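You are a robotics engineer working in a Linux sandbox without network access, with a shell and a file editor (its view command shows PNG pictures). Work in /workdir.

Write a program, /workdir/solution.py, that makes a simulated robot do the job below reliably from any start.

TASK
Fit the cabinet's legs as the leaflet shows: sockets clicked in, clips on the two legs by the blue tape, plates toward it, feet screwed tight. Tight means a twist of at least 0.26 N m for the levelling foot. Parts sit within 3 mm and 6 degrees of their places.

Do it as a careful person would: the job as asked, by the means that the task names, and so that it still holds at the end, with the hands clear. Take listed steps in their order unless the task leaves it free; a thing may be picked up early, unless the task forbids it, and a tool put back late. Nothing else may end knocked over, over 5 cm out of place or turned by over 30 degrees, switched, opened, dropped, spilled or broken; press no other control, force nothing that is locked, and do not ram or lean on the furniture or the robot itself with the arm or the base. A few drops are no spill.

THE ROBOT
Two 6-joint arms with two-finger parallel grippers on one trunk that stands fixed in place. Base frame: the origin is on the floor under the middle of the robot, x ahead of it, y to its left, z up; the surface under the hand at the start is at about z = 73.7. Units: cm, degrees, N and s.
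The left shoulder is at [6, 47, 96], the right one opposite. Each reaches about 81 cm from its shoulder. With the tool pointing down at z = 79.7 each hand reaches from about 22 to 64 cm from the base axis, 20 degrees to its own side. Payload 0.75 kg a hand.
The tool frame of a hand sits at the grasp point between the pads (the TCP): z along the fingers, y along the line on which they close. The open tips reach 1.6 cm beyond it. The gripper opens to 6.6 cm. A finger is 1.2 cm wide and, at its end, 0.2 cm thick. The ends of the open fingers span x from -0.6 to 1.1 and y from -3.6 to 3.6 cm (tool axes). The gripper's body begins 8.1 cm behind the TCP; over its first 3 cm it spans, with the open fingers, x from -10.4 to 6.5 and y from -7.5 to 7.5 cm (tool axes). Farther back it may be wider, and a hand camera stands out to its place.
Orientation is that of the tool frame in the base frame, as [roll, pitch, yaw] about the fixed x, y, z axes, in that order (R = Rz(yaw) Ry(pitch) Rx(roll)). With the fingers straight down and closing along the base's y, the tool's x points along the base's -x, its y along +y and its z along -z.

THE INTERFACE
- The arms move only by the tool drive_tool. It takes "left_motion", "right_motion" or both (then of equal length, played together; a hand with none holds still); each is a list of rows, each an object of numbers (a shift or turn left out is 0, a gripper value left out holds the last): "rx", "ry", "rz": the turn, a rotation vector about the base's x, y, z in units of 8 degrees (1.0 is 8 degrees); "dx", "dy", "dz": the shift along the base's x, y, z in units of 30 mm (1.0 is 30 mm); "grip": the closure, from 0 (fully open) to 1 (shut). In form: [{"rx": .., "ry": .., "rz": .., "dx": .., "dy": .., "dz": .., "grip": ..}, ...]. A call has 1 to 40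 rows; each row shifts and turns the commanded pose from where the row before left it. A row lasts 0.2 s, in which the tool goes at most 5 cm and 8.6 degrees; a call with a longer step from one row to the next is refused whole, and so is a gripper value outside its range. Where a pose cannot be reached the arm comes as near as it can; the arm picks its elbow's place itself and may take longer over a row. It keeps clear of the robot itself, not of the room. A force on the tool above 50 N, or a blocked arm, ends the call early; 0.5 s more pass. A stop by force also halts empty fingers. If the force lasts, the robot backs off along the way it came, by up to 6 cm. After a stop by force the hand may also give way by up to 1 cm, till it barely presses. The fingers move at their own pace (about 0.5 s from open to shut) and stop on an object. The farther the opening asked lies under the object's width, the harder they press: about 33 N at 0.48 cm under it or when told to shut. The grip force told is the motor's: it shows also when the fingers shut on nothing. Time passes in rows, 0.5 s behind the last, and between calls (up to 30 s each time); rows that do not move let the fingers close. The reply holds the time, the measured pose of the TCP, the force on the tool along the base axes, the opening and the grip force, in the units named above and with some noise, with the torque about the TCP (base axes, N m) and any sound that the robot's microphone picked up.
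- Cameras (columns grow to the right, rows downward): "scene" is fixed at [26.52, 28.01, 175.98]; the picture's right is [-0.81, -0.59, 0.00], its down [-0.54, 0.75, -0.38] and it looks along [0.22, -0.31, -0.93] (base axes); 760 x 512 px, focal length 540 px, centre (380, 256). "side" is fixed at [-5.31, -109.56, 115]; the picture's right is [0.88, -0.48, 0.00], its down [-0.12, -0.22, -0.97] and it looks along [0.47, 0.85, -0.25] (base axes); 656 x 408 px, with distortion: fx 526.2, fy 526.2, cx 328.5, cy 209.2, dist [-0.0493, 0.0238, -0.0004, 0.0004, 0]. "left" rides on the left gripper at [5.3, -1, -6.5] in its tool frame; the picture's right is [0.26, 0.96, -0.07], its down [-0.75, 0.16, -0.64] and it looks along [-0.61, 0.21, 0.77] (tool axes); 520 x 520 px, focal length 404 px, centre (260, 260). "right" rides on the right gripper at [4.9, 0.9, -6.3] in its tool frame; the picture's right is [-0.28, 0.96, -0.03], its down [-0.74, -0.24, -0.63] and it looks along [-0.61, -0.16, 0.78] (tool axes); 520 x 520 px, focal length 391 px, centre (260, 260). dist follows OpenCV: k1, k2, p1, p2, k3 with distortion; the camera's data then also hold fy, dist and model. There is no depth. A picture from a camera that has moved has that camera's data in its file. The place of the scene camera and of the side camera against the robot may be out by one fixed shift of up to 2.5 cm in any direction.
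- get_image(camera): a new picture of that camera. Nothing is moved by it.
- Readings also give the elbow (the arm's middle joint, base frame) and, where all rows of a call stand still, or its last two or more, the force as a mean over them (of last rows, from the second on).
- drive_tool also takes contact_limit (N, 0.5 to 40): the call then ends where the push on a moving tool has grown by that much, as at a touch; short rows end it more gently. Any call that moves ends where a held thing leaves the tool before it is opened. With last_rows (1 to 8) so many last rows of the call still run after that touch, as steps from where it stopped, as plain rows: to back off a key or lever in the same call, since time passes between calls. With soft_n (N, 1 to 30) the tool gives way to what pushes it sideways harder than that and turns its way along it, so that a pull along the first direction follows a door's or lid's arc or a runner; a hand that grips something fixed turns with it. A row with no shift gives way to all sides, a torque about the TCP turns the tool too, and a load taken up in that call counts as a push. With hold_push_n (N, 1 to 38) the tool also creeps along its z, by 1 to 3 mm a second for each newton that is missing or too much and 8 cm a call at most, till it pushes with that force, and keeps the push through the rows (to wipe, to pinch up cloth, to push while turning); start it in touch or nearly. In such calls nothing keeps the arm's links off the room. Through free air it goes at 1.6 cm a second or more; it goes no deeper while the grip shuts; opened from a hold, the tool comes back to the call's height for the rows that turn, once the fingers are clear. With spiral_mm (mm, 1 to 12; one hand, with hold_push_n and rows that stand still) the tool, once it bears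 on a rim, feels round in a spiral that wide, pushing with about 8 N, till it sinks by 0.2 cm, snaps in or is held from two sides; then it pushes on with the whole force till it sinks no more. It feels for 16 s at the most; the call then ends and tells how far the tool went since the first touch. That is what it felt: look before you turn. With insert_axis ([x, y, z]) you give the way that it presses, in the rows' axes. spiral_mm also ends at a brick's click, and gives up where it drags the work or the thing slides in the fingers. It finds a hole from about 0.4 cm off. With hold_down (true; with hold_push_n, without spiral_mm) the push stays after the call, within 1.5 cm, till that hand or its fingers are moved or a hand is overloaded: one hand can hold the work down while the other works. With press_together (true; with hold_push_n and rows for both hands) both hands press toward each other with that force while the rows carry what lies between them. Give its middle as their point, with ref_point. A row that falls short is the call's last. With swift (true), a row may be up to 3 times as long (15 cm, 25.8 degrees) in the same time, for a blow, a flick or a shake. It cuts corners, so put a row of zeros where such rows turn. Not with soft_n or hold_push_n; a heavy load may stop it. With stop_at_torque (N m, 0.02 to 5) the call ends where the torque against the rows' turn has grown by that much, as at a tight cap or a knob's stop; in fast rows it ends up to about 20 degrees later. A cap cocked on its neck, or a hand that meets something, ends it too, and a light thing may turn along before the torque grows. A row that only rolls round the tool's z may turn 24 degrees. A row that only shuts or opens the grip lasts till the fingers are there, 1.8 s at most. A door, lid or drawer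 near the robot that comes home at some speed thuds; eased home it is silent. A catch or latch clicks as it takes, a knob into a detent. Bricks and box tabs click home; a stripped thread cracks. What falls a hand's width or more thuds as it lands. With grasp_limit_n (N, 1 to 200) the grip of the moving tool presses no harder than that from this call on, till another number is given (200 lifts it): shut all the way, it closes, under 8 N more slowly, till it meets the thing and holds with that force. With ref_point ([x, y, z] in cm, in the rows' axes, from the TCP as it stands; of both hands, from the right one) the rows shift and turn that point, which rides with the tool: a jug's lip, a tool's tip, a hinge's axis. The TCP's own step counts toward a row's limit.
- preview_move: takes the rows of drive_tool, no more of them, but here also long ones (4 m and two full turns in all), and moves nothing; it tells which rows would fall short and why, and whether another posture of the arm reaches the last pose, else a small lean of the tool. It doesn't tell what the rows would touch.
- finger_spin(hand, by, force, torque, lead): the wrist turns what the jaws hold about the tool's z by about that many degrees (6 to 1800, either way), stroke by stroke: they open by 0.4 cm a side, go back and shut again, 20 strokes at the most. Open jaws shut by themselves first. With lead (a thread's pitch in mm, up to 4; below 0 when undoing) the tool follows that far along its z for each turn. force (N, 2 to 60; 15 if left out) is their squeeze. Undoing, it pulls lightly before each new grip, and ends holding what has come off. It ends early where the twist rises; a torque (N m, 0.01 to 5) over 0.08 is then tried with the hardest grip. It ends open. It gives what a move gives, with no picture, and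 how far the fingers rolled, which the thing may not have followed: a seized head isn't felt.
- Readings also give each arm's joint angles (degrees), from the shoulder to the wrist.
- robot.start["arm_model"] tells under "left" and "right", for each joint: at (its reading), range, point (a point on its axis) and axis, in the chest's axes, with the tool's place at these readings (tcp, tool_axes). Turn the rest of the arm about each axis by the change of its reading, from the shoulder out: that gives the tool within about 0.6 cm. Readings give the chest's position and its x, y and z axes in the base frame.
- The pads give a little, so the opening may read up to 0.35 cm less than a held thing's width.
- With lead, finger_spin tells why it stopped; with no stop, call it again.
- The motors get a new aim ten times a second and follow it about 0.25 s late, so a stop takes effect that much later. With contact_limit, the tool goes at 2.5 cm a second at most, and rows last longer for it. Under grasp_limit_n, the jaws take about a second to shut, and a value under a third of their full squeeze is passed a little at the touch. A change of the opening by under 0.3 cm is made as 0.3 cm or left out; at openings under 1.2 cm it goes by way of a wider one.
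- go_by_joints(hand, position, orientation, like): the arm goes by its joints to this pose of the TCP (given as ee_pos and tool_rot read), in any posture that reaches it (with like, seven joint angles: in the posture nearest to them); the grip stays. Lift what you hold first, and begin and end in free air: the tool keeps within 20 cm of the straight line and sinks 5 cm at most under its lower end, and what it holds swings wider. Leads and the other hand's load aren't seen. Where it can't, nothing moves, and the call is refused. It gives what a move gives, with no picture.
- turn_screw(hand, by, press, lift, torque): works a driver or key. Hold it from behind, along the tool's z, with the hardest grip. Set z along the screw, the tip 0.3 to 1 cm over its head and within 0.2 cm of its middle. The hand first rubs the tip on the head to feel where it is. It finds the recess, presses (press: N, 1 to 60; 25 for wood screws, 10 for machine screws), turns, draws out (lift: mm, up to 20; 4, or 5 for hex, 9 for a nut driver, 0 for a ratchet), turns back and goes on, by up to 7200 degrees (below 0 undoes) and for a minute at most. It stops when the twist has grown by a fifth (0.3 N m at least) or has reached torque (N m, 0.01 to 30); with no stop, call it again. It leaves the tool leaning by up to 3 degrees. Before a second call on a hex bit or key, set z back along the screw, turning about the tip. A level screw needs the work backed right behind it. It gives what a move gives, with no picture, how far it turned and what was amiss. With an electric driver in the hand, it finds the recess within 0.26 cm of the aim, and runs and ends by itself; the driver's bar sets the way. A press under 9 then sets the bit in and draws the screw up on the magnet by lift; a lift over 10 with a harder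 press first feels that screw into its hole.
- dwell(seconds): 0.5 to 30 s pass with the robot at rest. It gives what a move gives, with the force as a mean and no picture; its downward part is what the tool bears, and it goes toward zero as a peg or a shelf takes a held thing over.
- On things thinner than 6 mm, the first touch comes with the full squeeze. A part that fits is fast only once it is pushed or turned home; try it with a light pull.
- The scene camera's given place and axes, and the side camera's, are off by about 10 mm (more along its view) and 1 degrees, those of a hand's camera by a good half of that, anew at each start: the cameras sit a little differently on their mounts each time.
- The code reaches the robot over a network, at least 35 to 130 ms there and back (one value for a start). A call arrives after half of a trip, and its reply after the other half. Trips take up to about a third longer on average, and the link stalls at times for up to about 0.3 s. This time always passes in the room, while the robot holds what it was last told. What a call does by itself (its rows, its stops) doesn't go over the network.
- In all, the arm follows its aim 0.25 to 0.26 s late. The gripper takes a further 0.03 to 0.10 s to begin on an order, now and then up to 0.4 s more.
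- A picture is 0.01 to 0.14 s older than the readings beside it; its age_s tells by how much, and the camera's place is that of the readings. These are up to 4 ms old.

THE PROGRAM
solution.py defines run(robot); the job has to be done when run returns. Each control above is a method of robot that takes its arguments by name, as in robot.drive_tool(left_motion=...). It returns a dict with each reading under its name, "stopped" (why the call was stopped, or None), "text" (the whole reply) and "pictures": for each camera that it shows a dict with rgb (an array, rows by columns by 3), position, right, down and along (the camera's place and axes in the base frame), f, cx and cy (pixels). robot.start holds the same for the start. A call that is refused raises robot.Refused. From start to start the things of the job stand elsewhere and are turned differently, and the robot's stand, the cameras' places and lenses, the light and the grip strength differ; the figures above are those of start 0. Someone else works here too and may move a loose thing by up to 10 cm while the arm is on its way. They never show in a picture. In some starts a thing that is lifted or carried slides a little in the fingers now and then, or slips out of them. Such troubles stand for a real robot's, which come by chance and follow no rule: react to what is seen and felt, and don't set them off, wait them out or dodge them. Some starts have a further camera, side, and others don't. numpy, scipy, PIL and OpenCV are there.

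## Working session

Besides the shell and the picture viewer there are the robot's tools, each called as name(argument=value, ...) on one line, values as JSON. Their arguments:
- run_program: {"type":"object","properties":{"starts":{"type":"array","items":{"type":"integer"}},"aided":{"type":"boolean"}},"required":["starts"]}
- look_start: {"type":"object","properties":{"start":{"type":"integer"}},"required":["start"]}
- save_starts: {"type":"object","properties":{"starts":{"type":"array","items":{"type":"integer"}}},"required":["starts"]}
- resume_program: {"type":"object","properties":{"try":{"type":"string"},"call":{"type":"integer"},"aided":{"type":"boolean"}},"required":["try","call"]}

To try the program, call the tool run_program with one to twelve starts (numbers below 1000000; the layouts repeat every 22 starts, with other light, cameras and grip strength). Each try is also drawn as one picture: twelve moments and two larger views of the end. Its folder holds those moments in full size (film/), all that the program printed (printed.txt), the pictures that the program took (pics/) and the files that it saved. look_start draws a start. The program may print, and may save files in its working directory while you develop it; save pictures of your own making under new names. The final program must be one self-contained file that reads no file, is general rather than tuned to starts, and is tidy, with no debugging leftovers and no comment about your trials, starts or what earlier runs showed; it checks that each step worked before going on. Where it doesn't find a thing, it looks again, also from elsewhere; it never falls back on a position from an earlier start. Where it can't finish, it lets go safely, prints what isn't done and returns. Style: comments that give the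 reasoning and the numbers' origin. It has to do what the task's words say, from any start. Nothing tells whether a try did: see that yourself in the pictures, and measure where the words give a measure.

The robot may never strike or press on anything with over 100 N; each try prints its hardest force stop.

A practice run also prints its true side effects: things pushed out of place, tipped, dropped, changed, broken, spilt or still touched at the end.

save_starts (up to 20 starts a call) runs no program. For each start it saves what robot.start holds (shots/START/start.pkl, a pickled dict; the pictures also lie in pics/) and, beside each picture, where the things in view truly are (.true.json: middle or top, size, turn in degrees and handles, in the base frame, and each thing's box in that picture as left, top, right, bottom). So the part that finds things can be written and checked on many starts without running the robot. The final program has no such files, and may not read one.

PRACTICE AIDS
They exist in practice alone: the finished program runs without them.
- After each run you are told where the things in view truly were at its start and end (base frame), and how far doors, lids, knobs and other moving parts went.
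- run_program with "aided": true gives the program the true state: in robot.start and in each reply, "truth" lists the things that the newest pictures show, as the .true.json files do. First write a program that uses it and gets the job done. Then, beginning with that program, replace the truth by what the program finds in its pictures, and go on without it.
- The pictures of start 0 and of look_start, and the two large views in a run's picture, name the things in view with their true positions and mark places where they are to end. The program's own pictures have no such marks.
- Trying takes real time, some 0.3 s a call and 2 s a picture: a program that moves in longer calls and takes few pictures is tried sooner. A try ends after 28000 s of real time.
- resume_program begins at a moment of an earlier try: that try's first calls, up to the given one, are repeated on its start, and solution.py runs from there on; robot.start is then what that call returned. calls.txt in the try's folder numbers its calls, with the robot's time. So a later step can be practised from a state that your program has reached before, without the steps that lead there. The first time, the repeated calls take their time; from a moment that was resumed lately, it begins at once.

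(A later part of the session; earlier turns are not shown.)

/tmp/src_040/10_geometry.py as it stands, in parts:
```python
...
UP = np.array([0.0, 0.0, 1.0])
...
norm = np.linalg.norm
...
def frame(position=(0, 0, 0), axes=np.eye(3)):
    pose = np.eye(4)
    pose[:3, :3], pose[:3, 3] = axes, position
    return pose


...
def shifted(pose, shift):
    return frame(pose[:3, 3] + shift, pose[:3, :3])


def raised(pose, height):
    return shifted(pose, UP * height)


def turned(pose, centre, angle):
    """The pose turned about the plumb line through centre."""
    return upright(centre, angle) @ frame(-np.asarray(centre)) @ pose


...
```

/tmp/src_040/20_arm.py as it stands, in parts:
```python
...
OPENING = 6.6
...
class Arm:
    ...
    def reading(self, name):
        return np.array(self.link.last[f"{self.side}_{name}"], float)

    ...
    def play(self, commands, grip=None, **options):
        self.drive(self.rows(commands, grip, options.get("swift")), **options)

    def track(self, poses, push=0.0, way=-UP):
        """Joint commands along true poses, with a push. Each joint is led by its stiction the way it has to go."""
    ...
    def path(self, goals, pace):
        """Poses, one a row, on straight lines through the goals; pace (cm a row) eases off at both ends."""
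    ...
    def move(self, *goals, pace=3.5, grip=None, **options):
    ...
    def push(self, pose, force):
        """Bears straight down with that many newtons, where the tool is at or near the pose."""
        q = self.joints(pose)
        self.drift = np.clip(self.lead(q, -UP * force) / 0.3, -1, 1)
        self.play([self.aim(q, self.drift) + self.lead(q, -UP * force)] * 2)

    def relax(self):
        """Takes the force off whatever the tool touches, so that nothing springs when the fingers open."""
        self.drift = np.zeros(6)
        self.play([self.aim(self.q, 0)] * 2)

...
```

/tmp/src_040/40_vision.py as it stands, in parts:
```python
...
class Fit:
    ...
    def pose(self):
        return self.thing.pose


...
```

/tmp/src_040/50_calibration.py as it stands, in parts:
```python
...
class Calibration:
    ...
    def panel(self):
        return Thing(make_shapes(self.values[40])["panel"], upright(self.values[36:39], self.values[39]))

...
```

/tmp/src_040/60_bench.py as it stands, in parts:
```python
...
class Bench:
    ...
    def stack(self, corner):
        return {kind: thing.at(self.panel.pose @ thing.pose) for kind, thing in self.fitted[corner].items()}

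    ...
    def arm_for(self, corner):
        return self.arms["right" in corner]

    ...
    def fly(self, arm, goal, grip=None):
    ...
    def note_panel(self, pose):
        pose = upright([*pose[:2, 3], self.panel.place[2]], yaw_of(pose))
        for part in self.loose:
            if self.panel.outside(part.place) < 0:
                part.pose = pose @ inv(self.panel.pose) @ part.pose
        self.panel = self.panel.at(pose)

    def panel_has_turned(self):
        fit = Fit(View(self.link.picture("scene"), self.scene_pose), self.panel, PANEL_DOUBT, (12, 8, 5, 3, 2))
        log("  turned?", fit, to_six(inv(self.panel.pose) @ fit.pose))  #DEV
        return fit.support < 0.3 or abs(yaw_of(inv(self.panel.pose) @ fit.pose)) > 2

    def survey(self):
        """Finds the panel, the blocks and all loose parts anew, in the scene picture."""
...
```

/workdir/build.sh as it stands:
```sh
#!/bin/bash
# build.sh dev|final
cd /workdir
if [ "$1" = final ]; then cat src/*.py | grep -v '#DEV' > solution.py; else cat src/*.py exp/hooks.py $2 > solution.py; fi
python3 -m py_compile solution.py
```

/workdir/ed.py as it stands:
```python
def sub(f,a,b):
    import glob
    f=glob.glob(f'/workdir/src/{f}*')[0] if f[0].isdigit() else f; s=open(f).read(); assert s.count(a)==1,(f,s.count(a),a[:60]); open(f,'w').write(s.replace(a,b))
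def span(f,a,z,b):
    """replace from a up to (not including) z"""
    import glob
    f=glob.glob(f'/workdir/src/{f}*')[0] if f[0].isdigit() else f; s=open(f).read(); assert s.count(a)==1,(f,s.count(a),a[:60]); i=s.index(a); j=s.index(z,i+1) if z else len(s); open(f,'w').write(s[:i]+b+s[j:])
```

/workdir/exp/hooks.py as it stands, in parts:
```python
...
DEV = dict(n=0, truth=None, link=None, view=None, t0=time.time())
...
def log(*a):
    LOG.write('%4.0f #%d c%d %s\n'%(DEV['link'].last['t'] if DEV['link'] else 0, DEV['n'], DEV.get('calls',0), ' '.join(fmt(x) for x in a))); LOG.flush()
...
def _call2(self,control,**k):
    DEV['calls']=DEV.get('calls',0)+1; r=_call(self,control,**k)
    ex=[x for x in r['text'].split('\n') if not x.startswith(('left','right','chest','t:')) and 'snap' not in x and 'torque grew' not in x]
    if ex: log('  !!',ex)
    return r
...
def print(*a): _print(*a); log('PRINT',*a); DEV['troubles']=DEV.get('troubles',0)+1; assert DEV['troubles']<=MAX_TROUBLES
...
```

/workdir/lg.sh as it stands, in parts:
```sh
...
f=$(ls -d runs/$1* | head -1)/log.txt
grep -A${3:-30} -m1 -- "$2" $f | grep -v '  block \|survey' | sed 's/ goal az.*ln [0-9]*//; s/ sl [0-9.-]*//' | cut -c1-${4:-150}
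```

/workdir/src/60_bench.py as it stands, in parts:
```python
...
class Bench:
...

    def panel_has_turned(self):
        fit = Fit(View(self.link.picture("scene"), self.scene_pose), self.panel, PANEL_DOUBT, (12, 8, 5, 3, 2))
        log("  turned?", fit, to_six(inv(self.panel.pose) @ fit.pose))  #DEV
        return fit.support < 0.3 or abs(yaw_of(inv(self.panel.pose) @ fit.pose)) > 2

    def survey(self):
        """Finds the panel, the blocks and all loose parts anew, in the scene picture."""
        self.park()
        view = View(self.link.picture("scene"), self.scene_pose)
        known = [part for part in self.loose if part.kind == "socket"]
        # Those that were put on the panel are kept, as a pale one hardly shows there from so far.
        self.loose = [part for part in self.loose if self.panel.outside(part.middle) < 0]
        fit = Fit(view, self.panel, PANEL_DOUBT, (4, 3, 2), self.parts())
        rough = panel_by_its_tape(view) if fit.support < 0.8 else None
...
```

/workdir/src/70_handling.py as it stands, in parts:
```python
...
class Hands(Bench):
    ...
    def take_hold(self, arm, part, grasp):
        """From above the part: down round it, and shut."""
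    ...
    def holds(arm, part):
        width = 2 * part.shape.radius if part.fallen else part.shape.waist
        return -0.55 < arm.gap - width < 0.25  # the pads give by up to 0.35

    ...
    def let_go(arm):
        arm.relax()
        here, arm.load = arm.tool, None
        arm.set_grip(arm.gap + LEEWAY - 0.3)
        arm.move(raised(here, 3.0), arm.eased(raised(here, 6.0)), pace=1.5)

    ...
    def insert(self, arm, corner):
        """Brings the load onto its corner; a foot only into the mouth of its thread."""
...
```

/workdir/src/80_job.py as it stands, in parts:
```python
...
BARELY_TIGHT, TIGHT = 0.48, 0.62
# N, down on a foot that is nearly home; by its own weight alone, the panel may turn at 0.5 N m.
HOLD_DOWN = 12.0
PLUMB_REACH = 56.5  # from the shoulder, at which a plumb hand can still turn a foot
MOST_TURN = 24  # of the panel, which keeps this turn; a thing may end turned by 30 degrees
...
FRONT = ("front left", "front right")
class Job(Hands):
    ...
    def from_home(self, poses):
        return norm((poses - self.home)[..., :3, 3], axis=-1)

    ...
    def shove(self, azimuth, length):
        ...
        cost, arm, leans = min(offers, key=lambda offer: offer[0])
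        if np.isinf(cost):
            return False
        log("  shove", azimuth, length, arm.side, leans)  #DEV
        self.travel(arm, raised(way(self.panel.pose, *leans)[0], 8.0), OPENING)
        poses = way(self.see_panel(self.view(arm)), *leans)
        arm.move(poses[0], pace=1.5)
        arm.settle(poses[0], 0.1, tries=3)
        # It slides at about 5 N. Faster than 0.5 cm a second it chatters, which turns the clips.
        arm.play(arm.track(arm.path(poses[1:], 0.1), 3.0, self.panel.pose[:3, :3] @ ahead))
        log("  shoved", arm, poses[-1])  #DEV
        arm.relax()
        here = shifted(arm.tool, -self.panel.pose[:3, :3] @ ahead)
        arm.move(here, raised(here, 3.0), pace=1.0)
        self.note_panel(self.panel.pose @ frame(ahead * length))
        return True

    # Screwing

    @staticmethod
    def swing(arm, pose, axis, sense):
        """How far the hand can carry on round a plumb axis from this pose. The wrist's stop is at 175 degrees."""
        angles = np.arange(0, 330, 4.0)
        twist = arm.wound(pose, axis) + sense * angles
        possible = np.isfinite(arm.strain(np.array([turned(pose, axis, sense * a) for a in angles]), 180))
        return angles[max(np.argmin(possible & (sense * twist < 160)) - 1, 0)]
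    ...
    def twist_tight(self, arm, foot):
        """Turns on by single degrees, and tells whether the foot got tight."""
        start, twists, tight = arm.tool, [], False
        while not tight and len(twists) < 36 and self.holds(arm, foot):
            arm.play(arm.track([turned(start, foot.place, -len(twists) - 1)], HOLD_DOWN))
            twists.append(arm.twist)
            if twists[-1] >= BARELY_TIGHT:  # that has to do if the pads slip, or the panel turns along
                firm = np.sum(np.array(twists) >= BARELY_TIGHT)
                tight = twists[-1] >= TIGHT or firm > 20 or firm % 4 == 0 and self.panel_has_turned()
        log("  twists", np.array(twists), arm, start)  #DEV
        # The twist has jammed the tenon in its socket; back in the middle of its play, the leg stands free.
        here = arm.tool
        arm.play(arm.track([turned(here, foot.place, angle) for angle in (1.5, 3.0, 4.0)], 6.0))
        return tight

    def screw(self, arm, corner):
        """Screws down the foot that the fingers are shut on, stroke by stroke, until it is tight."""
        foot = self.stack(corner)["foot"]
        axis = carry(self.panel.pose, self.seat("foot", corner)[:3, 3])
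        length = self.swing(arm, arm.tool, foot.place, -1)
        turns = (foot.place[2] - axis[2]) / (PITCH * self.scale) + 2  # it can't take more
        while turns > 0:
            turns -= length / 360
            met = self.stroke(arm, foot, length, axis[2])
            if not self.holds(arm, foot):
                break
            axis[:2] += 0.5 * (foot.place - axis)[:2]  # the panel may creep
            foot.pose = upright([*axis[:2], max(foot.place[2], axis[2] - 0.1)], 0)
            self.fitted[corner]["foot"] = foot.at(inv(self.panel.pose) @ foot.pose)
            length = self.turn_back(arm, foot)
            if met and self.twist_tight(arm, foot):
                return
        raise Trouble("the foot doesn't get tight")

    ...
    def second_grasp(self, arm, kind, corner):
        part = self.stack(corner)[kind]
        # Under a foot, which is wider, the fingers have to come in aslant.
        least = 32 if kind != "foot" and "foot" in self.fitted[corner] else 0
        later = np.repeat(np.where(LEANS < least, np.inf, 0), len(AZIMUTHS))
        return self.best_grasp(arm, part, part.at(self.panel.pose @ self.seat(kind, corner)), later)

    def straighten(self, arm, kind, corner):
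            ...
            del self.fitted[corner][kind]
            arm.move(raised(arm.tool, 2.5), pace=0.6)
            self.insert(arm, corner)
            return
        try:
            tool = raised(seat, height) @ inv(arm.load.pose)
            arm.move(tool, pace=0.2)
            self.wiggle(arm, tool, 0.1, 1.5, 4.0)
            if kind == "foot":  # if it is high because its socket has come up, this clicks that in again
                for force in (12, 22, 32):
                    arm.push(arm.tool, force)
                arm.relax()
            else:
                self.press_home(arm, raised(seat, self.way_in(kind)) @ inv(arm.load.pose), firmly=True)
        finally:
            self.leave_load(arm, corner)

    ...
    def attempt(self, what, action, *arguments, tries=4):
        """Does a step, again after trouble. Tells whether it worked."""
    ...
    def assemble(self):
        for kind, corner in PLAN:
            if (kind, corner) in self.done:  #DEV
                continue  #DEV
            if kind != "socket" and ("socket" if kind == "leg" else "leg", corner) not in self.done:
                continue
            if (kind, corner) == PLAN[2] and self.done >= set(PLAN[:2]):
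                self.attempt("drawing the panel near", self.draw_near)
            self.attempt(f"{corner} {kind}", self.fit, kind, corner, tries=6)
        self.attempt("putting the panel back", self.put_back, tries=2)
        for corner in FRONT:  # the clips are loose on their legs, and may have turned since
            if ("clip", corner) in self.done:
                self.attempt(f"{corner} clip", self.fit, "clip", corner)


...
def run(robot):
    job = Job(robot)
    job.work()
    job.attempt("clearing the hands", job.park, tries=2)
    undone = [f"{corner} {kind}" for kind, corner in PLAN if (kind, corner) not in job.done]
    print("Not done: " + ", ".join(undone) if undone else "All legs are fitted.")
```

```bash
cd /workdir && cp -r src /tmp/src_041 && cat ed.py && grep -n "clip" src/30_shapes.py | head -20 && grep -n "CORNERS\s*=\|^PANEL\s*=" -A2 src/*.py | head -20
```

```text
def sub(f,a,b):
    import glob
    f=glob.glob(f'/workdir/src/{f}*')[0] if f[0].isdigit() else f; s=open(f).read(); assert s.count(a)==1,(f,s.count(a),a[:60]); open(f,'w').write(s.replace(a,b))
def span(f,a,z,b):
    """replace from a up to (not including) z"""
    import glob
    f=glob.glob(f'/workdir/src/{f}*')[0] if f[0].isdigit() else f; s=open(f).read(); assert s.count(a)==1,(f,s.count(a),a[:60]); i=s.index(a); j=s.index(z,i+1) if z else len(s); open(f,'w').write(s[:i]+b+s[j:])
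71:RESTS = {"socket": (0, 28, 105, 180), "leg": (0, 90, 180), "clip": (0,), "foot": (0, 52, 90, 180)}
95:        Shape("clip", scale, PALE, waist=4.15, period=360,  # ring, plate (at -y, as the panel's tape), neck
src/20_arm.py:12:HAND_CORNERS = np.array([[6.5, 0, -8.1, 1], [4, 7.5, -8.1, 1], [4, -7.5, -8.1, 1], [-10.4, 0, -8.1, 1]]).T
src/20_arm.py-13-# The servos, measured as command minus reading in slow free moves and in touch:
src/20_arm.py-14-LINK_WEIGHTS = (7.8, 6.9, 8.8)  # N: upper arm, forearm, hand
--
src/30_shapes.py:62:PANEL = np.array([19.0, 14.5, 1.8])  # half length, half depth, thickness; the tape is at -y
src/30_shapes.py:63:CORNERS = {"front left": (-13.5, -9.0, 0), "front right": (13.5, -9.0, 0),
src/30_shapes.py-64-           "back left": (-13.5, 9.0, 0), "back right": (13.5, 9.0, 0)}
src/30_shapes.py-65-PEG_OFFSET = 1.6
```

```bash
cd /workdir && sed -n 82,108p src/30_shapes.py
```

```text
    plate = np.vstack([plate, plate[::-1] * [-1, 1, 1]])
    shapes = [
        Shape("panel", scale, WOOD, period=360,
              marks=[(*along(rim, 0.5, closed=False), WOOD), (*along(tape, 0.5, closed=False), BLUE)] + holes),
        Shape("print", scale, DARK, solids=[oblong(-5.8, 5.8, -9.6, -7.0, 0), oblong(-1.2, 1.2, -12.3, -9.6, 0)]),
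        Shape("socket", scale, DARK, waist=4.2, period=180,
              solids=[drum(2.7, 0, 0.38, 0.04), drum(2.09, 0.3, 2.7, 0.08)],
              stems=[prism(disc(0.43, -1.2, side * PEG_OFFSET, count=16), 1.2) for side in (-1, 1)],
              marks=[(*along(oblong(-1.025, 1.025, -1.025, 1.025, 2.7), 0.2), DARK)]),
        Shape("leg", scale, DARK, waist=3.2, period=90,
              solids=[drum(1.6, 0, 7.5, 0.09)],
              stems=[prism(oblong(-0.935, 0.935, -0.935, 0.935, -1.8), 1.8)],
              marks=[(*along(disc(1.105, 7.39), 0.25), DARK)]),
        Shape("clip", scale, PALE, waist=4.15, period=360,  # ring, plate (at -y, as the panel's tape), neck
              solids=[drum(2.1, 0, 1.85, 0.1), prism(oblong(-2.19, 2.19, -2.9, -2.53, 0.02), 1.7),
                      prism(oblong(-0.81, 0.81, -2.6, -1.9, 0.07), 1.71)],
              marks=[(*along(disc(1.81, 1.81)[::-1], 0.25), PALE),
                     (*along(np.roll(disc(2.075, 1.79), 8, axis=0)[:41], 0.3, closed=False), PALE),
                     (*along(plate, 0.45, closed=False), PALE)]),
        Shape("foot", scale, PALE, waist=4.75,
              solids=[drum(2.33, 0, 1.6, 0.07)],
              stems=[drum(1.0, -1.8, 0, 0.1)],
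              marks=[(*along(disc(2.33, 1.55), 0.17), PALE)])]
    shapes += [Shape(name, scale, WOOD, period=180, marks=[(*along(slab(np.eye(4), *BOARDS[name][:2]), 0.5), WOOD)])
               for name in set(HOMES.values())]
    return {shape.name: shape for shape in shapes}
```

```bash
cd /workdir && cat > /tmp/e.py <<'E'
import sys; sys.path.insert(0,'/workdir')
from ed import *
span('60','    def panel_has_turned(self):','    def survey(self):','')
sub('80','''# N, down on a foot that is nearly home; by its own weight alone, the panel may turn at 0.5 N m.
HOLD_DOWN = 12.0
''','''# N, for each hand, as a foot comes home. Even at a friction of 0.2, that holds the panel against 0.65 N m.
HOLD_DOWN = 12.0
''')
span('80','''        # It slides at about 5 N. Faster''','''    # Screwing''','''        # Faster than 0.5 cm a second the panel chatters, which turns the clips.
        line, forward = np.array(arm.path(poses[1:], 0.1)), self.panel.pose[:3, :3] @ ahead
        # It slides at 3 to 15 N, and the soft arm trails by up to 0.6 cm for each newton that it isn't led by.
        reached, force = 0, 3.0
        while norm((line[-1] - line[reached])[:3, 3]) > 0.7 and force < 22:
            stage = line[reached:reached + 30]
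            arm.play(arm.track(stage, force, forward))
            log("  shoved", force, arm, stage[-1])  #DEV
            force += (stage[-1] - arm.tool)[:3, 3] @ forward / 0.6
            reached = norm((line - arm.tool)[:, :3, 3], axis=1).argmin()
        arm.relax()
        here = shifted(arm.tool, -forward)
        arm.move(here, raised(here, 3.0), pace=1.0)
        self.note_panel(self.panel.pose @ frame(ahead * length))
        return True

''')
span('80','''        start, twists, tight = arm.tool, [], False''','''        log("  twists"''','''        start, twists, tight = arm.tool, [], False
        while not tight and len(twists) < 36 and self.holds(arm, foot):
            arm.play(arm.track([turned(start, foot.place, -len(twists) - 1)], HOLD_DOWN))
            twists.append(arm.twist)
            tight = twists[-1] >= TIGHT or np.sum(np.array(twists) >= BARELY_TIGHT) > 20  # the pads may slip
''')
sub('80','''    def screw(self, arm, corner):
        """Screws down the foot that the fingers are shut on, stroke by stroke, until it is tight."""
''','''    def hold_panel(self, corner):
        """Bears down on the leg at this corner, if it has one. By its own weight, the panel may turn with a foot."""
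        arm, kind = self.arm_for(corner), "foot" if "foot" in self.fitted[corner] else "leg"
        cost, grasp = self.second_grasp(arm, kind, corner) if (kind, corner) in self.done else (np.inf, None)
        if np.isinf(cost):
            return []
        grasp = raised(grasp, 1.5 * (kind == "leg"))  # well clear of the clip
        self.fly(arm, raised(grasp, 6.0), OPENING)
        self.take_hold(arm, self.stack(corner)[kind], grasp)
        arm.relax()
        arm.push(arm.tool, HOLD_DOWN)
        log("  holding", arm, grasp)  #DEV
        return [arm]

    def screw(self, arm, corner):
        """Screws down the foot that the fingers are shut on, stroke by stroke, until it is tight."""
''')
sub('80','''            if kind == "foot":
                self.screw(arm, corner)
            self.let_go(arm)
''','''            helpers = []
            if kind == "foot":
                helpers = self.hold_panel(FRONT["left" in corner])
                self.screw(arm, corner)
            for hand in [arm] + helpers:
                log("  letting go", hand)  #DEV
                self.let_go(hand)
''')
sub('80','self.put_back, tries=2)','self.put_back)')
sub('80','''    print("Not done: "''','''    if job.home is not None and job.from_home(job.panel.pose) > 5:
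        undone.append("putting the panel back")
    print("Not done: "''')
E
python3 /tmp/e.py && python3 mkresume.py 041_start441 497 && ls runs/041_start441/s_* | tr '\n' ' '
```

```text
runs/041_start441/s_1198.pkl runs/041_start441/s_121.pkl runs/041_start441/s_1236.pkl runs/041_start441/s_151.pkl runs/041_start441/s_183.pkl runs/041_start441/s_239.pkl runs/041_start441/s_263.pkl runs/041_start441/s_291.pkl runs/041_start441/s_350.pkl runs/041_start441/s_406.pkl runs/041_start441/s_445.pkl runs/041_start441/s_48.pkl runs/041_start441/s_497.pkl runs/041_start441/s_629.pkl runs/041_start441/s_77.pkl runs/041_start441/s_813.pkl runs/041_start441/s_875.pkl 
```

resume_program(try="041_start441", call=497)

```text
start 441: the program ran to its end; ended at 1775 s after 519 calls; force stops 0; side effects: none; picture: runs/042_start441/film.png
truly, at the start (base frame, cm): cabinet floor panel middle [53.5, -4.0, 74.0], turned -122.0 degrees; cabinet leg middle [43.3, -31.7, 77.9], turned 87.0 degrees; kick board clip middle [43.9, 37.4, 74.0], turned -76.0 degrees; cabinet leg middle [50.9, -32.1, 77.9], turned 0.0 degrees; kick board clip middle [43.9, 23.7, 74.0], turned -144.0 degrees; cabinet leg middle [58.6, -32.5, 77.9], turned 87.0 degrees; cabinet leg middle [66.3, -32.9, 77.9], turned 87.0 degrees; leg socket middle [62.3, 39.4, 75.6], turned -126.0 degrees; levelling foot middle [42.8, -39.3, 75.1], turned -41.0 degrees; leg socket middle [57.4, 32.7, 75.6], turned -126.0 degrees; levelling foot middle [50.5, -39.7, 75.1], turned -113.0 degrees; leg socket middle [69.0, 34.5, 75.6], turned -126.0 degrees; levelling foot middle [58.2, -40.1, 75.1], turned -56.0 degrees; leg socket middle [64.1, 27.8, 75.6], turned -126.0 degrees; levelling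 foot middle [65.8, -40.5, 75.1], turned 76.0 degrees; leg block middle [54.5, -36.2, 74.2], turned -93.0 degrees
truly, at the end (base frame, cm): cabinet floor panel middle [53.5, -3.3, 74.0], turned -102.0 degrees; cabinet leg middle [59.0, -17.3, 80.0], turned 78.0 degrees; kick board clip middle [47.6, 10.6, 78.2], turned -100.0 degrees; cabinet leg middle [48.0, 10.7, 80.0], turned -12.0 degrees; kick board clip middle [42.3, -13.6, 78.2], turned -102.0 degrees; cabinet leg middle [42.7, -13.8, 80.0], turned 168.0 degrees; cabinet leg middle [64.3, 7.2, 80.0], turned 168.0 degrees; leg socket middle [64.3, 7.2, 75.6], turned -102.0 degrees; levelling foot middle [42.7, -13.8, 84.2], turned 179.0 degrees; leg socket middle [48.0, 10.7, 75.6], turned -102.0 degrees; levelling foot middle [59.0, -17.3, 84.2], turned 82.0 degrees; leg socket middle [42.7, -13.8, 75.6], turned -102.0 degrees; levelling foot middle [48.0, 10.7, 84.2], turned 179.0 degrees; leg socket middle [59.0, -17.3, 75.6], turned -102.0 degrees; levelling foot middle [64.3, 7.2, 84.2], turned -39.0 degrees; leg block middle [54.9, -36.2, 74.2], turned -92.0 degrees
back left foot: the fingers don't get round the foot
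All legs are fitted.
```

```bash
cd /workdir && grep -v 'stroke.*False\|  load\|sight\|  panel\|block\|survey\|circle\|touch\|lifted\|freed\| top \|  look' runs/042_start441/log.txt | sed 's/ goal az.*ln [0-9]*//; s/ sl [0-9.-]*//' | cut -c1-190
```

```text
 738 #0 c3 == back right foot 0
 748 #1 c11   round r[49.75 -40.04 77.35] az 10 ln 0 Fz -3 Tz -0.10 gap 6.61 off[0.07 -0.01 0.03]
 774 #2 c26   round l[33.19 14.20 83.05] az -50 ln 8 Fz 3 Tz 0.05 gap 5.01 off[0.01 -0.06 0.07]
 777 #2 c29   holding l[33.19 14.18 83.02] az -50 ln 8 Fz 15 Tz -0.03 gap 2.83 off[0.01 -0.08 0.04]
 915 #2 c71   stroke 221.75 [45.52 -13.18 -0.12] r[45.47 -13.18 85.86] az -25 ln 1 Fz 2 Tz 0.23 gap 4.23 True
 929 #2 c83   twists [0.19 0.20 0.21 0.15 0.31 0.42 0.53 0.63] r[45.59 -13.10 85.85] az -170 ln 0 Fz 8 Tz 0.63 gap 4.28 off[-0.05 -0.01 0.00]
 930 #2 c84   letting go r[45.45 -13.20 85.86] az -166 ln 0 Fz 1 Tz -0.12 gap 4.28
 934 #2 c87   letting go l[33.25 14.30 83.01] az -50 ln 8 Fz 0 Tz 0.04 gap 2.83
 947 #3 c93   seat sup 0.87/178 [0.72 -0.09 0.11 -0.02 -0.20 -8.55] foot[45.70 -13.89 84.40] y-109 t0.2
 947 #3 c93 == front right foot 0
 955 #4 c100   round r[41.97 -39.57 77.32] az 10 ln 0 Fz -1 Tz 0.02 gap 6.58 off[0.03 0.04 0.02]
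 985 #5 c119   round l[33.76 13.35 83.17] az -50 ln 8 Fz 2 Tz 0.04 gap 5.01 off[0.06 -0.03 0.20]
 988 #5 c122   holding l[33.77 13.39 83.13] az -50 ln 8 Fz 12 Tz 0.08 gap 2.83 off[0.07 0.00 0.16]
1118 #5 c166   stroke 211.47 [28.99 -11.06 -0.01] r[28.96 -11.00 86.07] az 2 ln 0 Fz 2 Tz 0.21 gap 4.26 True
1132 #5 c179   twists [0.21 0.17 0.22 0.20 0.27 0.42 0.48 0.56 0.67] r[28.94 -11.17 86.04] az -154 ln 0 Fz 6 Tz 0.67 gap 4.23 off[-0.12 -0.09 -0.03]
1133 #5 c180   letting go r[28.90 -11.20 86.05] az -150 ln 0 Fz 2 Tz -0.12 gap 4.23
1137 #5 c183   letting go l[33.75 13.42 83.14] az -50 ln 8 Fz -0 Tz 0.07 gap 2.83
1150 #6 c189   seat sup 0.86/175 [-0.01 0.06 -0.05 0.31 -1.58 88.18] foot[29.27 -11.65 84.22] y-13 t1.5
1150 #6 c189 == back left foot 0
1158 #7 c194   round r[64.70 -40.83 77.35] az 10 ln 8 Fz 3 Tz -0.06 gap 6.61 off[-0.03 -0.01 -0.07]
1180 #8 c206   down r[40.37 0.99 78.52] az 62 ln 8 Fz 4 Tz 0.00 gap 4.26 off[0.14 -0.01 0.03]
1204 #9 c224   round l[40.69 1.04 79.47] az -50 ln 9 Fz 2 Tz 0.06 gap 6.61 off[0.33 -0.29 0.82]
1204 #9 c224 PRINT back left foot: the fingers don't get round the foot
1204 #9 c224 == back left foot 1
1221 #11 c236   seat sup 0.99/72 [-0.02 0.03 0.09 0.87 0.04 0.52] leg[50.56 9.63 77.39] y-101 t0.9
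1230 #12 c244   round l[40.43 1.38 78.71] az -70 ln 8 Fz -2 Tz 0.06 gap 6.61 off[0.03 -0.04 0.04]
1255 #13 c263   round r[29.24 -11.56 86.22] az 60 ln 0 Fz 4 Tz 0.02 gap 6.55 off[0.00 -0.06 -0.10]
1259 #13 c266   holding r[29.24 -11.58 86.17] az 60 ln 0 Fz 16 Tz 0.05 gap 4.26 off[-0.00 -0.09 -0.15]
1438 #13 c347   stroke 102.81 [50.92 9.51 -0.19] l[50.90 9.66 85.98] az -83 ln 11 Fz 4 Tz 0.17 gap 4.26 True
1454 #13 c363   twists [0.13 0.13 0.15 0.11 0.22 0.29 0.48 0.51 0.64] l[50.59 9.52 86.16] az 13 ln 10 Fz 3 Tz 0.59 gap 4.26 off[-0.08 0.04 -0.11]
1455 #13 c364   letting go l[50.62 9.48 86.14] az 17 ln 10 Fz 8 Tz -0.10 gap 4.26
1459 #13 c367   letting go r[29.20 -11.67 86.15] az 60 ln 0 Fz 1 Tz -0.02 gap 4.26
1469 #14 c373   seat sup 0.97/156 [0.01 0.02 0.03 0.43 -0.73 95.41] foot[51.03 9.82 84.28] y-7 t0.8
1469 #14 c373 == front left foot 0
1484 #15 c385   round r[57.31 -40.40 77.69] az 10 ln 0 Fz 2 Tz 0.08 gap 6.55 off[0.01 -0.04 0.36]
1507 #16 c397   down r[37.70 0.02 78.98] az 57 ln 1 Fz 8 Tz -0.05 gap 4.26 off[0.17 0.12 0.01]
1524 #17 c406   round l[37.79 0.25 78.44] az -60 ln 0 Fz 3 Tz 0.08 gap 6.61 off[-0.01 -0.01 -0.14]
1554 #18 c432   round r[29.55 -11.00 86.42] az 60 ln 0 Fz -1 Tz 0.11 gap 6.55 off[0.09 0.08 0.10]
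1558 #18 c435   holding r[29.52 -11.03 86.35] az 60 ln 0 Fz 12 Tz 0.01 gap 4.26 off[0.06 0.05 0.03]
1679 #18 c473   stroke 206.77 [34.75 13.33 -0.02] l[34.72 13.30 85.91] az -100 ln 0 Fz 3 Tz 0.33 gap 4.28 True
1695 #18 c488   twists [0.17 0.17 0.09 0.22 0.33 0.43 0.47 0.59 0.74] l[34.73 13.36 85.97] az 99 ln 0 Fz 11 Tz 0.74 gap 4.28 off[0.05 0.03 -0.03]
1696 #18 c489   letting go l[34.73 13.37 85.98] az 103 ln 0 Fz 5 Tz -0.01 gap 4.28
1700 #18 c492   letting go r[29.48 -11.14 86.37] az 60 ln 0 Fz 1 Tz 0.00 gap 4.26
1712 #19 c498   seat sup 0.93/163 [0.01 0.04 -0.04 0.82 -0.67 -2.92] foot[35.13 13.73 84.22] y-105 t1.1
1712 #19 c498 == putting the panel back 0
1716 #20 c500   shove 90 13.00 left (5, 5)
1729 #21 c505   shoved 3.00 l[29.71 2.32 75.58] az -12 ln 5 Fz 6 Tz 0.03 gap 6.58 off[0.88 0.03 0.31]
1736 #21 c506   shoved 1.59 l[32.70 1.28 75.56] az -12 ln 5 Fz 6 Tz 0.07 gap 6.58 off[0.17 -0.19 0.30]
1742 #21 c507   shoved 1.23 l[35.42 0.48 75.52] az -13 ln 5 Fz 7 Tz 0.10 gap 6.58 off[-0.12 -0.33 0.26]
1749 #21 c508   shoved 1.32 l[38.18 -0.18 75.54] az -13 ln 5 Fz 5 Tz 0.09 gap 6.58 off[-0.09 -0.39 0.29]
1752 #21 c509   shoved 1.32 l[39.25 -0.38 75.52] az -13 ln 5 Fz 6 Tz 0.20 gap 6.58 off[-0.16 -0.34 0.27]
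1759 #22 c513 == front left clip 0
1763 #23 c515   seat sup 0.88/86 [0.12 -0.08 0.02 -1.30 0.29 2.38] clip[47.36 10.37 77.29] y-100 t1.3
1763 #23 c515 == front right clip 0
1770 #24 c518   seat sup 0.86/97 [-0.05 -0.14 0.02 -0.29 -0.08 0.70] clip[41.97 -13.86 77.30] y-102 t0.4
1770 #24 c518 == clearing the hands 0
1775 #24 c519 PRINT All legs are fitted.
1775 #24 c519 real 4381.94 cpu 15.30
```

View /workdir/runs/042_start441/film.png

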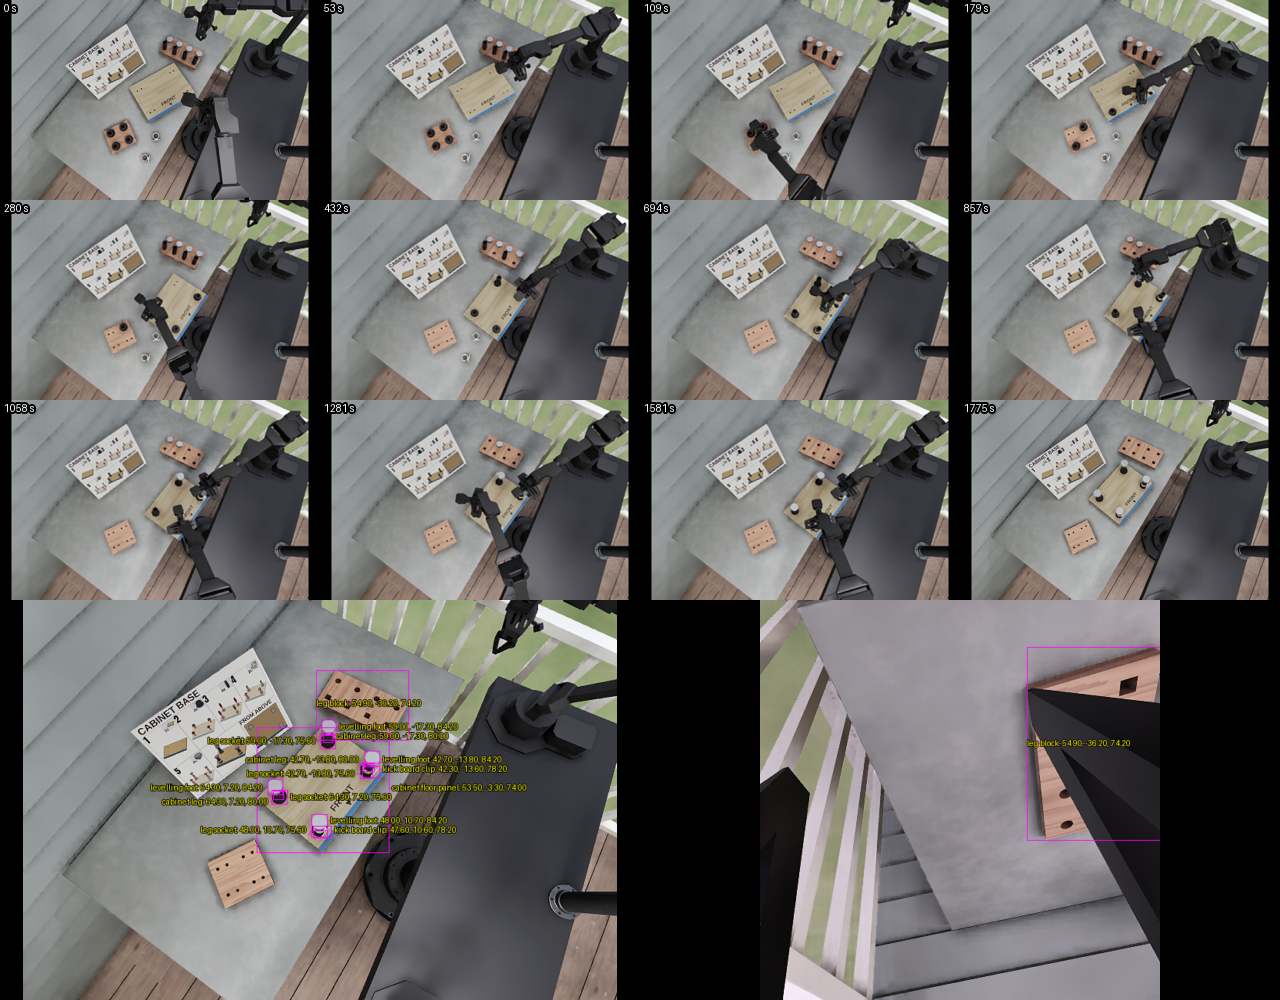

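```bash
cd /workdir; ls -l --time-style=+%H:%M:%S runs/042_start441/ | awk '{print $6,$7}' | head -40 | tr '\n' ';'; nproc; uptime; tail -qn1 runs/041*/log.txt runs/034*/log.txt;  python3 mkresume.py 041_start451 814
```

```text
 ;00:00:00 calls.txt;16:34:05 film;00:00:00 film.png;16:33:28 log.txt;15:31:40 p_001.pkl;15:43:47 p_002.pkl;15:43:49 p_003.pkl;15:44:07 p_004.pkl;15:58:33 p_005.pkl;15:58:37 p_006.pkl;15:58:52 p_007.pkl;15:59:07 p_008.pkl;15:59:19 p_009.pkl;15:59:23 p_010.pkl;15:59:24 p_011.pkl;15:59:44 p_012.pkl;16:15:45 p_013.pkl;16:15:49 p_014.pkl;16:16:09 p_015.pkl;16:16:31 p_016.pkl;16:16:50 p_017.pkl;16:29:43 p_018.pkl;16:29:46 p_019.pkl;16:29:49 p_020.pkl;16:33:17 p_021.pkl;16:33:20 p_022.pkl;16:33:25 p_023.pkl;16:33:28 p_024.pkl;16:33:26 pics;16:33:28 printed.txt;15:58:34 s_189.pkl;15:31:24 s_3.pkl;16:15:45 s_373.pkl;16:29:44 s_498.pkl;16:33:18 s_513.pkl;16:33:21 s_515.pkl;16:33:26 s_518.pkl;15:43:48 s_93.pkl;15:20:25 solution.py;2
 16:34:32 up 1 day,  1:07,  0 users,  load average: 0.09, 0.04, 0.00
2032 #121 c1261 real 3734.85 cpu 72.72
1611 #96 c896 real 2391.36 cpu 54.58
1550 #86 c891 real 2289.39 cpu 52.31
1745 #101 c956 real 3267.81 cpu 58.82
1830 #90 c1060 real 3172.57 cpu 48.34
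1902 #111 c1116 real 3495.13 cpu 88.11
1639 #88 c944 real 3119.13 cpu 54.70
1548 #93 c885 real 3004.50 cpu 50.75
1498 #90 c833 real 3011.77 cpu 46.68
1604 #86 c911 real 2904.14 cpu 48.79
1465 #86 c826 real 2727.71 cpu 46.38
1607 #87 c913 real 2884.57 cpu 49.02
1656 #93 c904 real 3468.95 cpu 53.48
1677 #90 c939 real 3173.08 cpu 48.71
1543 #89 c864 real 2702.79 cpu 48.80
```

resume_program(try="041_start451", call=814)

```text
start 451: the program ran to its end; ended at 1663 s after 112 calls; force stops 0; side effects: none; picture: runs/043_start451/film.png
truly, at the start (base frame, cm): cabinet floor panel middle [50.8, 7.5, 74.8], turned -103.0 degrees; cabinet leg middle [40.1, -27.2, 79.2], turned 98.0 degrees; kick board clip middle [31.6, 45.1, 74.8], turned -54.0 degrees; cabinet leg middle [48.9, -26.0, 79.2], turned 98.0 degrees; kick board clip middle [35.3, 32.9, 74.8], turned -87.0 degrees; cabinet leg middle [57.6, -24.8, 79.2], turned -174.0 degrees; cabinet leg middle [66.4, -23.5, 79.2], turned 94.0 degrees; leg socket middle [47.7, 49.6, 76.5], turned 77.0 degrees; levelling foot middle [41.3, -35.8, 76.0], turned 48.0 degrees; leg socket middle [45.4, 40.2, 76.5], turned 77.0 degrees; levelling foot middle [50.1, -34.6, 76.0], turned -104.0 degrees; leg socket middle [57.0, 47.3, 76.5], turned 77.0 degrees; levelling foot middle [58.9, -33.4, 76.0], turned 81.0 degrees; leg socket middle [54.7, 38.0, 76.5], turned 77.0 degrees; levelling foot middle [67.6, -32.2, 76.0], turned 1.0 degrees; leg block middle [53.9, -29.8, 75.0], turned -82.0 degrees
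truly, at the end (base frame, cm): cabinet floor panel middle [49.5, 3.4, 74.8], turned -89.0 degrees; cabinet leg middle [59.3, -10.9, 81.6], turned 91.0 degrees; kick board clip middle [39.8, -11.1, 79.5], turned -90.0 degrees; cabinet leg middle [40.2, -11.2, 81.6], turned 91.0 degrees; kick board clip middle [39.2, 17.6, 79.5], turned -87.0 degrees; cabinet leg middle [39.7, 17.6, 81.6], turned -89.0 degrees; cabinet leg middle [58.8, 18.0, 81.6], turned 91.0 degrees; leg socket middle [40.2, -11.2, 76.5], turned 91.0 degrees; levelling foot middle [59.3, -10.9, 86.5], turned -151.0 degrees; leg socket middle [58.9, 17.9, 76.5], turned 91.0 degrees; levelling foot middle [40.2, -11.2, 86.5], turned 81.0 degrees; leg socket middle [59.4, -10.9, 76.5], turned 91.0 degrees; levelling foot middle [39.7, 17.6, 86.5], turned -138.0 degrees; leg socket middle [39.7, 17.6, 76.5], turned 91.0 degrees; levelling foot middle [58.8, 18.0, 86.5], turned -152.0 degrees; socket block middle [51.2, 43.9, 74.8], turned -104.0 degrees
putting the panel back: the left arm was stopped (stopped in row 7 (left hand): the arm was blocked (hand on something outside); the commanded pose is now the measured one)
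putting the panel back: the left arm was stopped (stopped in row 15 (left hand): the arm was blocked (hand on something outside); the commanded pose is now the measured one)
putting the panel back: the left arm was stopped (stopped in row 13 (left hand): the arm was blocked (hand on something outside); the commanded pose is now the measured one)
putting the panel back: the left arm was stopped (stopped in row 8 (left hand): the arm was blocked (hand on something outside); the commanded pose is now the measured one)
All legs are fitted.
```

```bash
cd /workdir; grep -v 'stroke.*False\|  load\|sight\|  panel\|block\|survey\|circle\|touch\|lifted\|freed\| top \|  look' runs/043_start451/log.txt | sed 's/ goal az.*ln [0-9]*//; s/ sl [0-9.-]*//' | cut -c1-190
```

```text
1430 #0 c3 == putting the panel back 0
1433 #1 c5   shove 90 11.00 left (-10, -10)
1448 #2 c11   shoved 3.00 l[22.64 4.96 75.76] az -1 ln 12 Fz 15 Tz 0.59 gap 6.61 off[-2.54 0.16 0.05]
1454 #2 c12   shoved 7.24 l[23.17 4.70 75.92] az -1 ln 12 Fz 16 Tz 0.63 gap 6.59 off[-2.32 -0.09 0.21]
1461 #2 c13   shoved 11.10 l[25.00 4.45 76.17] az 1 ln 12 Fz 15 Tz 0.38 gap 6.59 off[-1.08 -0.34 0.46]
1463 #2 c14 == putting the panel back 1
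1464 #2 c15   !! ['stops so far: 1']
1465 #2 c16   !! ['stops so far: 1']
1466 #2 c17   !! ['stops so far: 1']
1467 #2 c18   !! ['stops so far: 1']
1468 #2 c19   !! ['stops so far: 1']
1469 #2 c20   !! ['stops so far: 1']
1470 #2 c21   !! ['stops so far: 1']
1474 #2 c22   !! ['stops so far: 1']
1474 #4 c24   shove 90 9.00 left (0, 0)
1479 #4 c25   !! ['stops so far: 1']
1481 #5 c27   !! ['stops so far: 1']
1488 #5 c28   !! ['stops so far: 1']
1488 #5 c28   shoved 3.00 l[24.91 4.64 75.80] az -0 ln 2 Fz 14 Tz 0.67 gap 6.61 off[-2.14 0.21 0.04]
1494 #5 c29   !! ['stops so far: 1']
1494 #5 c29   shoved 6.57 l[25.46 4.44 75.86] az 0 ln 2 Fz 14 Tz 0.84 gap 6.61 off[-2.28 0.01 0.10]
1501 #5 c30   !! ['stops so far: 1']
1501 #5 c30   shoved 10.37 l[27.25 4.36 76.08] az 1 ln 2 Fz 14 Tz 0.33 gap 6.59 off[-1.08 -0.07 0.33]
1505 #5 c31 == putting the panel back 2
1506 #5 c32   !! ['stops so far: 2']
1507 #5 c33   !! ['stops so far: 2']
1508 #5 c34   !! ['stops so far: 2']
1509 #5 c35   !! ['stops so far: 2']
1510 #5 c36   !! ['stops so far: 2']
1512 #5 c37   !! ['stops so far: 2']
1512 #5 c38   !! ['stops so far: 2']
1516 #5 c39   !! ['stops so far: 2']
1518 #5 c40   !! ['stops so far: 2']
1518 #7 c42   shove 90 6.00 left (0, 0)
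1523 #7 c43   !! ['stops so far: 2']
1525 #8 c45   !! ['stops so far: 2']
1526 #8 c46   !! ['stops so far: 2']
1532 #8 c47   !! ['stops so far: 2']
1532 #8 c47   shoved 3.00 l[27.59 4.28 75.74] az 0 ln 2 Fz 13 Tz 0.62 gap 6.61 off[-2.18 0.12 -0.03]
1539 #8 c48   !! ['stops so far: 2']
1539 #8 c48   shoved 6.63 l[28.33 4.00 75.87] az 1 ln 2 Fz 14 Tz 0.73 gap 6.61 off[-2.13 -0.17 0.11]
1546 #8 c49   !! ['stops so far: 2']
1546 #8 c49   shoved 10.18 l[30.15 3.92 76.06] az 1 ln 2 Fz 12 Tz 0.50 gap 6.61 off[-1.00 -0.25 0.30]
1549 #8 c50 == putting the panel back 3
1550 #8 c51   !! ['stops so far: 3']
1552 #8 c52   !! ['stops so far: 3']
1552 #8 c53   !! ['stops so far: 3']
1553 #8 c54   !! ['stops so far: 3']
1554 #8 c55   !! ['stops so far: 3']
1556 #8 c56   !! ['stops so far: 3']
1557 #8 c57   !! ['stops so far: 3']
1561 #8 c58   !! ['stops so far: 3']
1561 #10 c60   shove 90 3.50 left (0, 0)
1566 #10 c61   !! ['stops so far: 3']
1568 #11 c63   !! ['stops so far: 3']
1569 #11 c64   !! ['stops so far: 3']
1576 #11 c65   !! ['stops so far: 3']
1576 #11 c65   shoved 3.00 l[30.58 3.98 75.99] az 0 ln 3 Fz 19 Tz 0.49 gap 6.61 off[-2.01 0.16 0.21]
1582 #11 c66   !! ['stops so far: 3']
1582 #11 c66   shoved 6.35 l[31.12 3.68 76.04] az 1 ln 3 Fz 18 Tz 0.67 gap 6.61 off[-2.26 -0.15 0.27]
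1589 #11 c67   !! ['stops so far: 3']
1589 #11 c67   shoved 10.11 l[32.61 3.43 76.10] az 1 ln 2 Fz 15 Tz 0.79 gap 6.61 off[-1.35 -0.40 0.33]
1591 #11 c68 == front left clip 0
1592 #11 c69   !! ['stops so far: 4']
1593 #11 c70   !! ['stops so far: 4']
1594 #11 c71   !! ['stops so far: 4']
1595 #11 c72   !! ['stops so far: 4']
1596 #11 c73   !! ['stops so far: 4']
1598 #11 c74   !! ['stops so far: 4']
1598 #11 c75   !! ['stops so far: 4']
1603 #11 c76   !! ['stops so far: 4']
1604 #11 c77   !! ['stops so far: 4']
1608 #12 c79   !! ['stops so far: 4']
1608 #13 c80   seat sup 0.87/84 [0.14 -0.01 -0.03 -0.58 -0.03 7.19] clip[38.90 17.59 78.42] y-82 t0.6
1611 #13 c81   !! ['stops so far: 4']
1612 #13 c82   !! ['stops so far: 4']
1614 #13 c83   !! ['stops so far: 4']
1614 #13 c83   round l[38.23 17.54 80.64] az -0 ln 32 Fz 4 Tz 0.06 gap 6.57 off[-0.03 -0.05 0.01]
1615 #13 c84   !! ['stops so far: 4']
1616 #13 c85   !! ['stops so far: 4']
1617 #13 c86   !! ['stops so far: 4']
1621 #13 c87   !! ['stops so far: 4']
1622 #13 c88   !! ['stops so far: 4']
1622 #13 c88   press 4 l[38.21 17.84 80.59] az -7 ln 32 Fz 7 Tz 0.00 gap 4.23 off[0.00 0.12 -0.05] stops so far: 4stops so far: 4stops so far: 4stops so far: 4stops so far: 4stops so far: 4s
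1623 #13 c89   !! ['stops so far: 4']
1623 #13 c89   press 9 l[38.21 17.84 80.58] az -7 ln 33 Fz 10 Tz -0.05 gap 4.23 off[-0.01 0.12 -0.07] stops so far: 4stops so far: 4stops so far: 4stops so far: 4stops so far: 4stops so far:
1623 #13 c89   letting go l[38.21 17.84 80.58] az -7 ln 33 Fz 10 Tz -0.05 gap 4.23
1624 #13 c90   !! ['stops so far: 4']
1625 #13 c91   !! ['stops so far: 4']
1627 #13 c92   !! ['stops so far: 4']
1629 #13 c93   !! ['stops so far: 4']
1629 #14 c94   seat sup 0.84/79 [-0.01 0.16 -0.08 -0.06 -0.60 1.55] clip[39.04 17.76 78.41] y-88 t0.6
1629 #14 c94 == front right clip 0
1633 #14 c95   !! ['stops so far: 4']
1637 #14 c96   !! ['stops so far: 4']
1637 #15 c97   seat sup 0.82/97 [-0.09 -0.07 -0.02 -1.31 -0.72 -8.13] clip[39.28 -10.91 78.43] y-97 t1.4
1639 #15 c98   !! ['stops so far: 4']
1641 #15 c99   !! ['stops so far: 4']
1642 #15 c100   !! ['stops so far: 4']
1642 #15 c100   round r[38.59 -10.90 80.76] az 0 ln 32 Fz 4 Tz -0.01 gap 6.61 off[-0.06 -0.01 0.12]
1644 #15 c101   !! ['stops so far: 4']
1645 #15 c102   !! ['stops so far: 4']
1646 #15 c103   !! ['stops so far: 4']
1650 #15 c104   !! ['stops so far: 4']
1651 #15 c105   !! ['stops so far: 4']
1651 #15 c105   press 4 r[38.69 -11.03 80.74] az 9 ln 34 Fz 9 Tz -0.04 gap 4.25 off[0.02 -0.00 -0.01] stops so far: 4stops so far: 4stops so far: 4stops so far: 4stops so far: 4stops so far:
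1652 #15 c106   !! ['stops so far: 4']
1652 #15 c106   press 9 r[38.67 -11.03 80.73] az 9 ln 34 Fz 12 Tz 0.01 gap 4.25 off[0.00 -0.01 -0.02] stops so far: 4stops so far: 4stops so far: 4stops so far: 4stops so far: 4stops so far:
1652 #15 c106   letting go r[38.67 -11.03 80.73] az 9 ln 34 Fz 12 Tz 0.01 gap 4.25
1653 #15 c107   !! ['stops so far: 4']
1654 #15 c108   !! ['stops so far: 4']
1656 #15 c109   !! ['stops so far: 4']
1658 #15 c110   !! ['stops so far: 4']
1658 #16 c111   seat sup 0.88/100 [-0.08 0.20 -0.01 -0.29 -0.39 -2.20] clip[39.52 -10.91 78.44] y-91 t0.4
1658 #16 c111 == clearing the hands 0
1663 #16 c112   !! ['stops so far: 4']
1663 #16 c112 PRINT All legs are fitted.
1663 #16 c112 real 2315.62 cpu 9.81
```

```bash
cd /workdir && cat > /tmp/e.py <<'E'
import sys; sys.path.insert(0,'/workdir')
from ed import *
sub('exp/hooks.py',"and 'torque grew' not in x]","and 'torque grew' not in x and 'stops so far' not in x]")
sub('80','arm.play(arm.track(stage, force, forward))','arm.play(arm.track(stage, force, forward + 0.5 * UP))')
sub('80','log("  shoved", force, arm, stage[-1])','log("  shoved", force, arm, stage[-1], arm.reading("force"))')
E
python3 /tmp/e.py; cat > /tmp/main2.py <<'E'
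def run(robot):
    job = Job(robot)
    job.attempt("putting the panel back", job.put_back, tries=1)
E
python3 mkresume.py 041_start451 814 /tmp/main2.py
cat > sh.sh <<'E'
#!/bin/bash
grep -v 'stroke.*False\|  load\|sight\|  panel\|block\|survey\|circle\|touch\|lifted\|freed\| top \|  look' runs/$1*/log.txt | sed 's/ goal az.*ln [0-9]*//; s/ sl [0-9.-]*//; s/stops so far.*//' | cut -c1-${2:-170}
E
chmod +x sh.sh
```

```text
(no output)
```

resume_program(try="041_start451", call=814)

```text
start 451: the program ran to its end; ended at 1487 s after 19 calls; force stops 0; side effects: none; picture: runs/044_start451/film.png
truly, at the start (base frame, cm): cabinet floor panel middle [50.8, 7.5, 74.8], turned -103.0 degrees; cabinet leg middle [40.1, -27.2, 79.2], turned 98.0 degrees; kick board clip middle [31.6, 45.1, 74.8], turned -54.0 degrees; cabinet leg middle [48.9, -26.0, 79.2], turned 98.0 degrees; kick board clip middle [35.3, 32.9, 74.8], turned -87.0 degrees; cabinet leg middle [57.6, -24.8, 79.2], turned -174.0 degrees; cabinet leg middle [66.4, -23.5, 79.2], turned 94.0 degrees; leg socket middle [47.7, 49.6, 76.5], turned 77.0 degrees; levelling foot middle [41.3, -35.8, 76.0], turned 48.0 degrees; leg socket middle [45.4, 40.2, 76.5], turned 77.0 degrees; levelling foot middle [50.1, -34.6, 76.0], turned -104.0 degrees; leg socket middle [57.0, 47.3, 76.5], turned 77.0 degrees; levelling foot middle [58.9, -33.4, 76.0], turned 81.0 degrees; leg socket middle [54.7, 38.0, 76.5], turned 77.0 degrees; levelling foot middle [67.6, -32.2, 76.0], turned 1.0 degrees; leg block middle [53.9, -29.8, 75.0], turned -82.0 degrees
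truly, at the end (base frame, cm): cabinet floor panel middle [50.3, 4.2, 74.8], turned -90.0 degrees; cabinet leg middle [59.8, -10.2, 81.6], turned 90.0 degrees; kick board clip middle [40.1, -10.0, 79.6], turned -97.0 degrees; cabinet leg middle [40.6, -10.1, 81.6], turned 90.0 degrees; kick board clip middle [40.2, 18.5, 79.6], turned -82.0 degrees; cabinet leg middle [40.7, 18.6, 81.6], turned -90.0 degrees; cabinet leg middle [59.8, 18.7, 81.6], turned 90.0 degrees; leg socket middle [40.7, -10.2, 76.5], turned 90.0 degrees; levelling foot middle [59.8, -10.2, 86.5], turned -152.0 degrees; leg socket middle [59.9, 18.6, 76.5], turned 90.0 degrees; levelling foot middle [40.6, -10.1, 86.5], turned 80.0 degrees; leg socket middle [59.8, -10.2, 76.5], turned 90.0 degrees; levelling foot middle [40.7, 18.7, 86.5], turned -139.0 degrees; leg socket middle [40.7, 18.7, 76.5], turned 90.0 degrees; levelling foot middle [59.8, 18.7, 86.5], turned -153.0 degrees; socket block middle [51.2, 43.9, 74.8], turned -104.0 degrees
```

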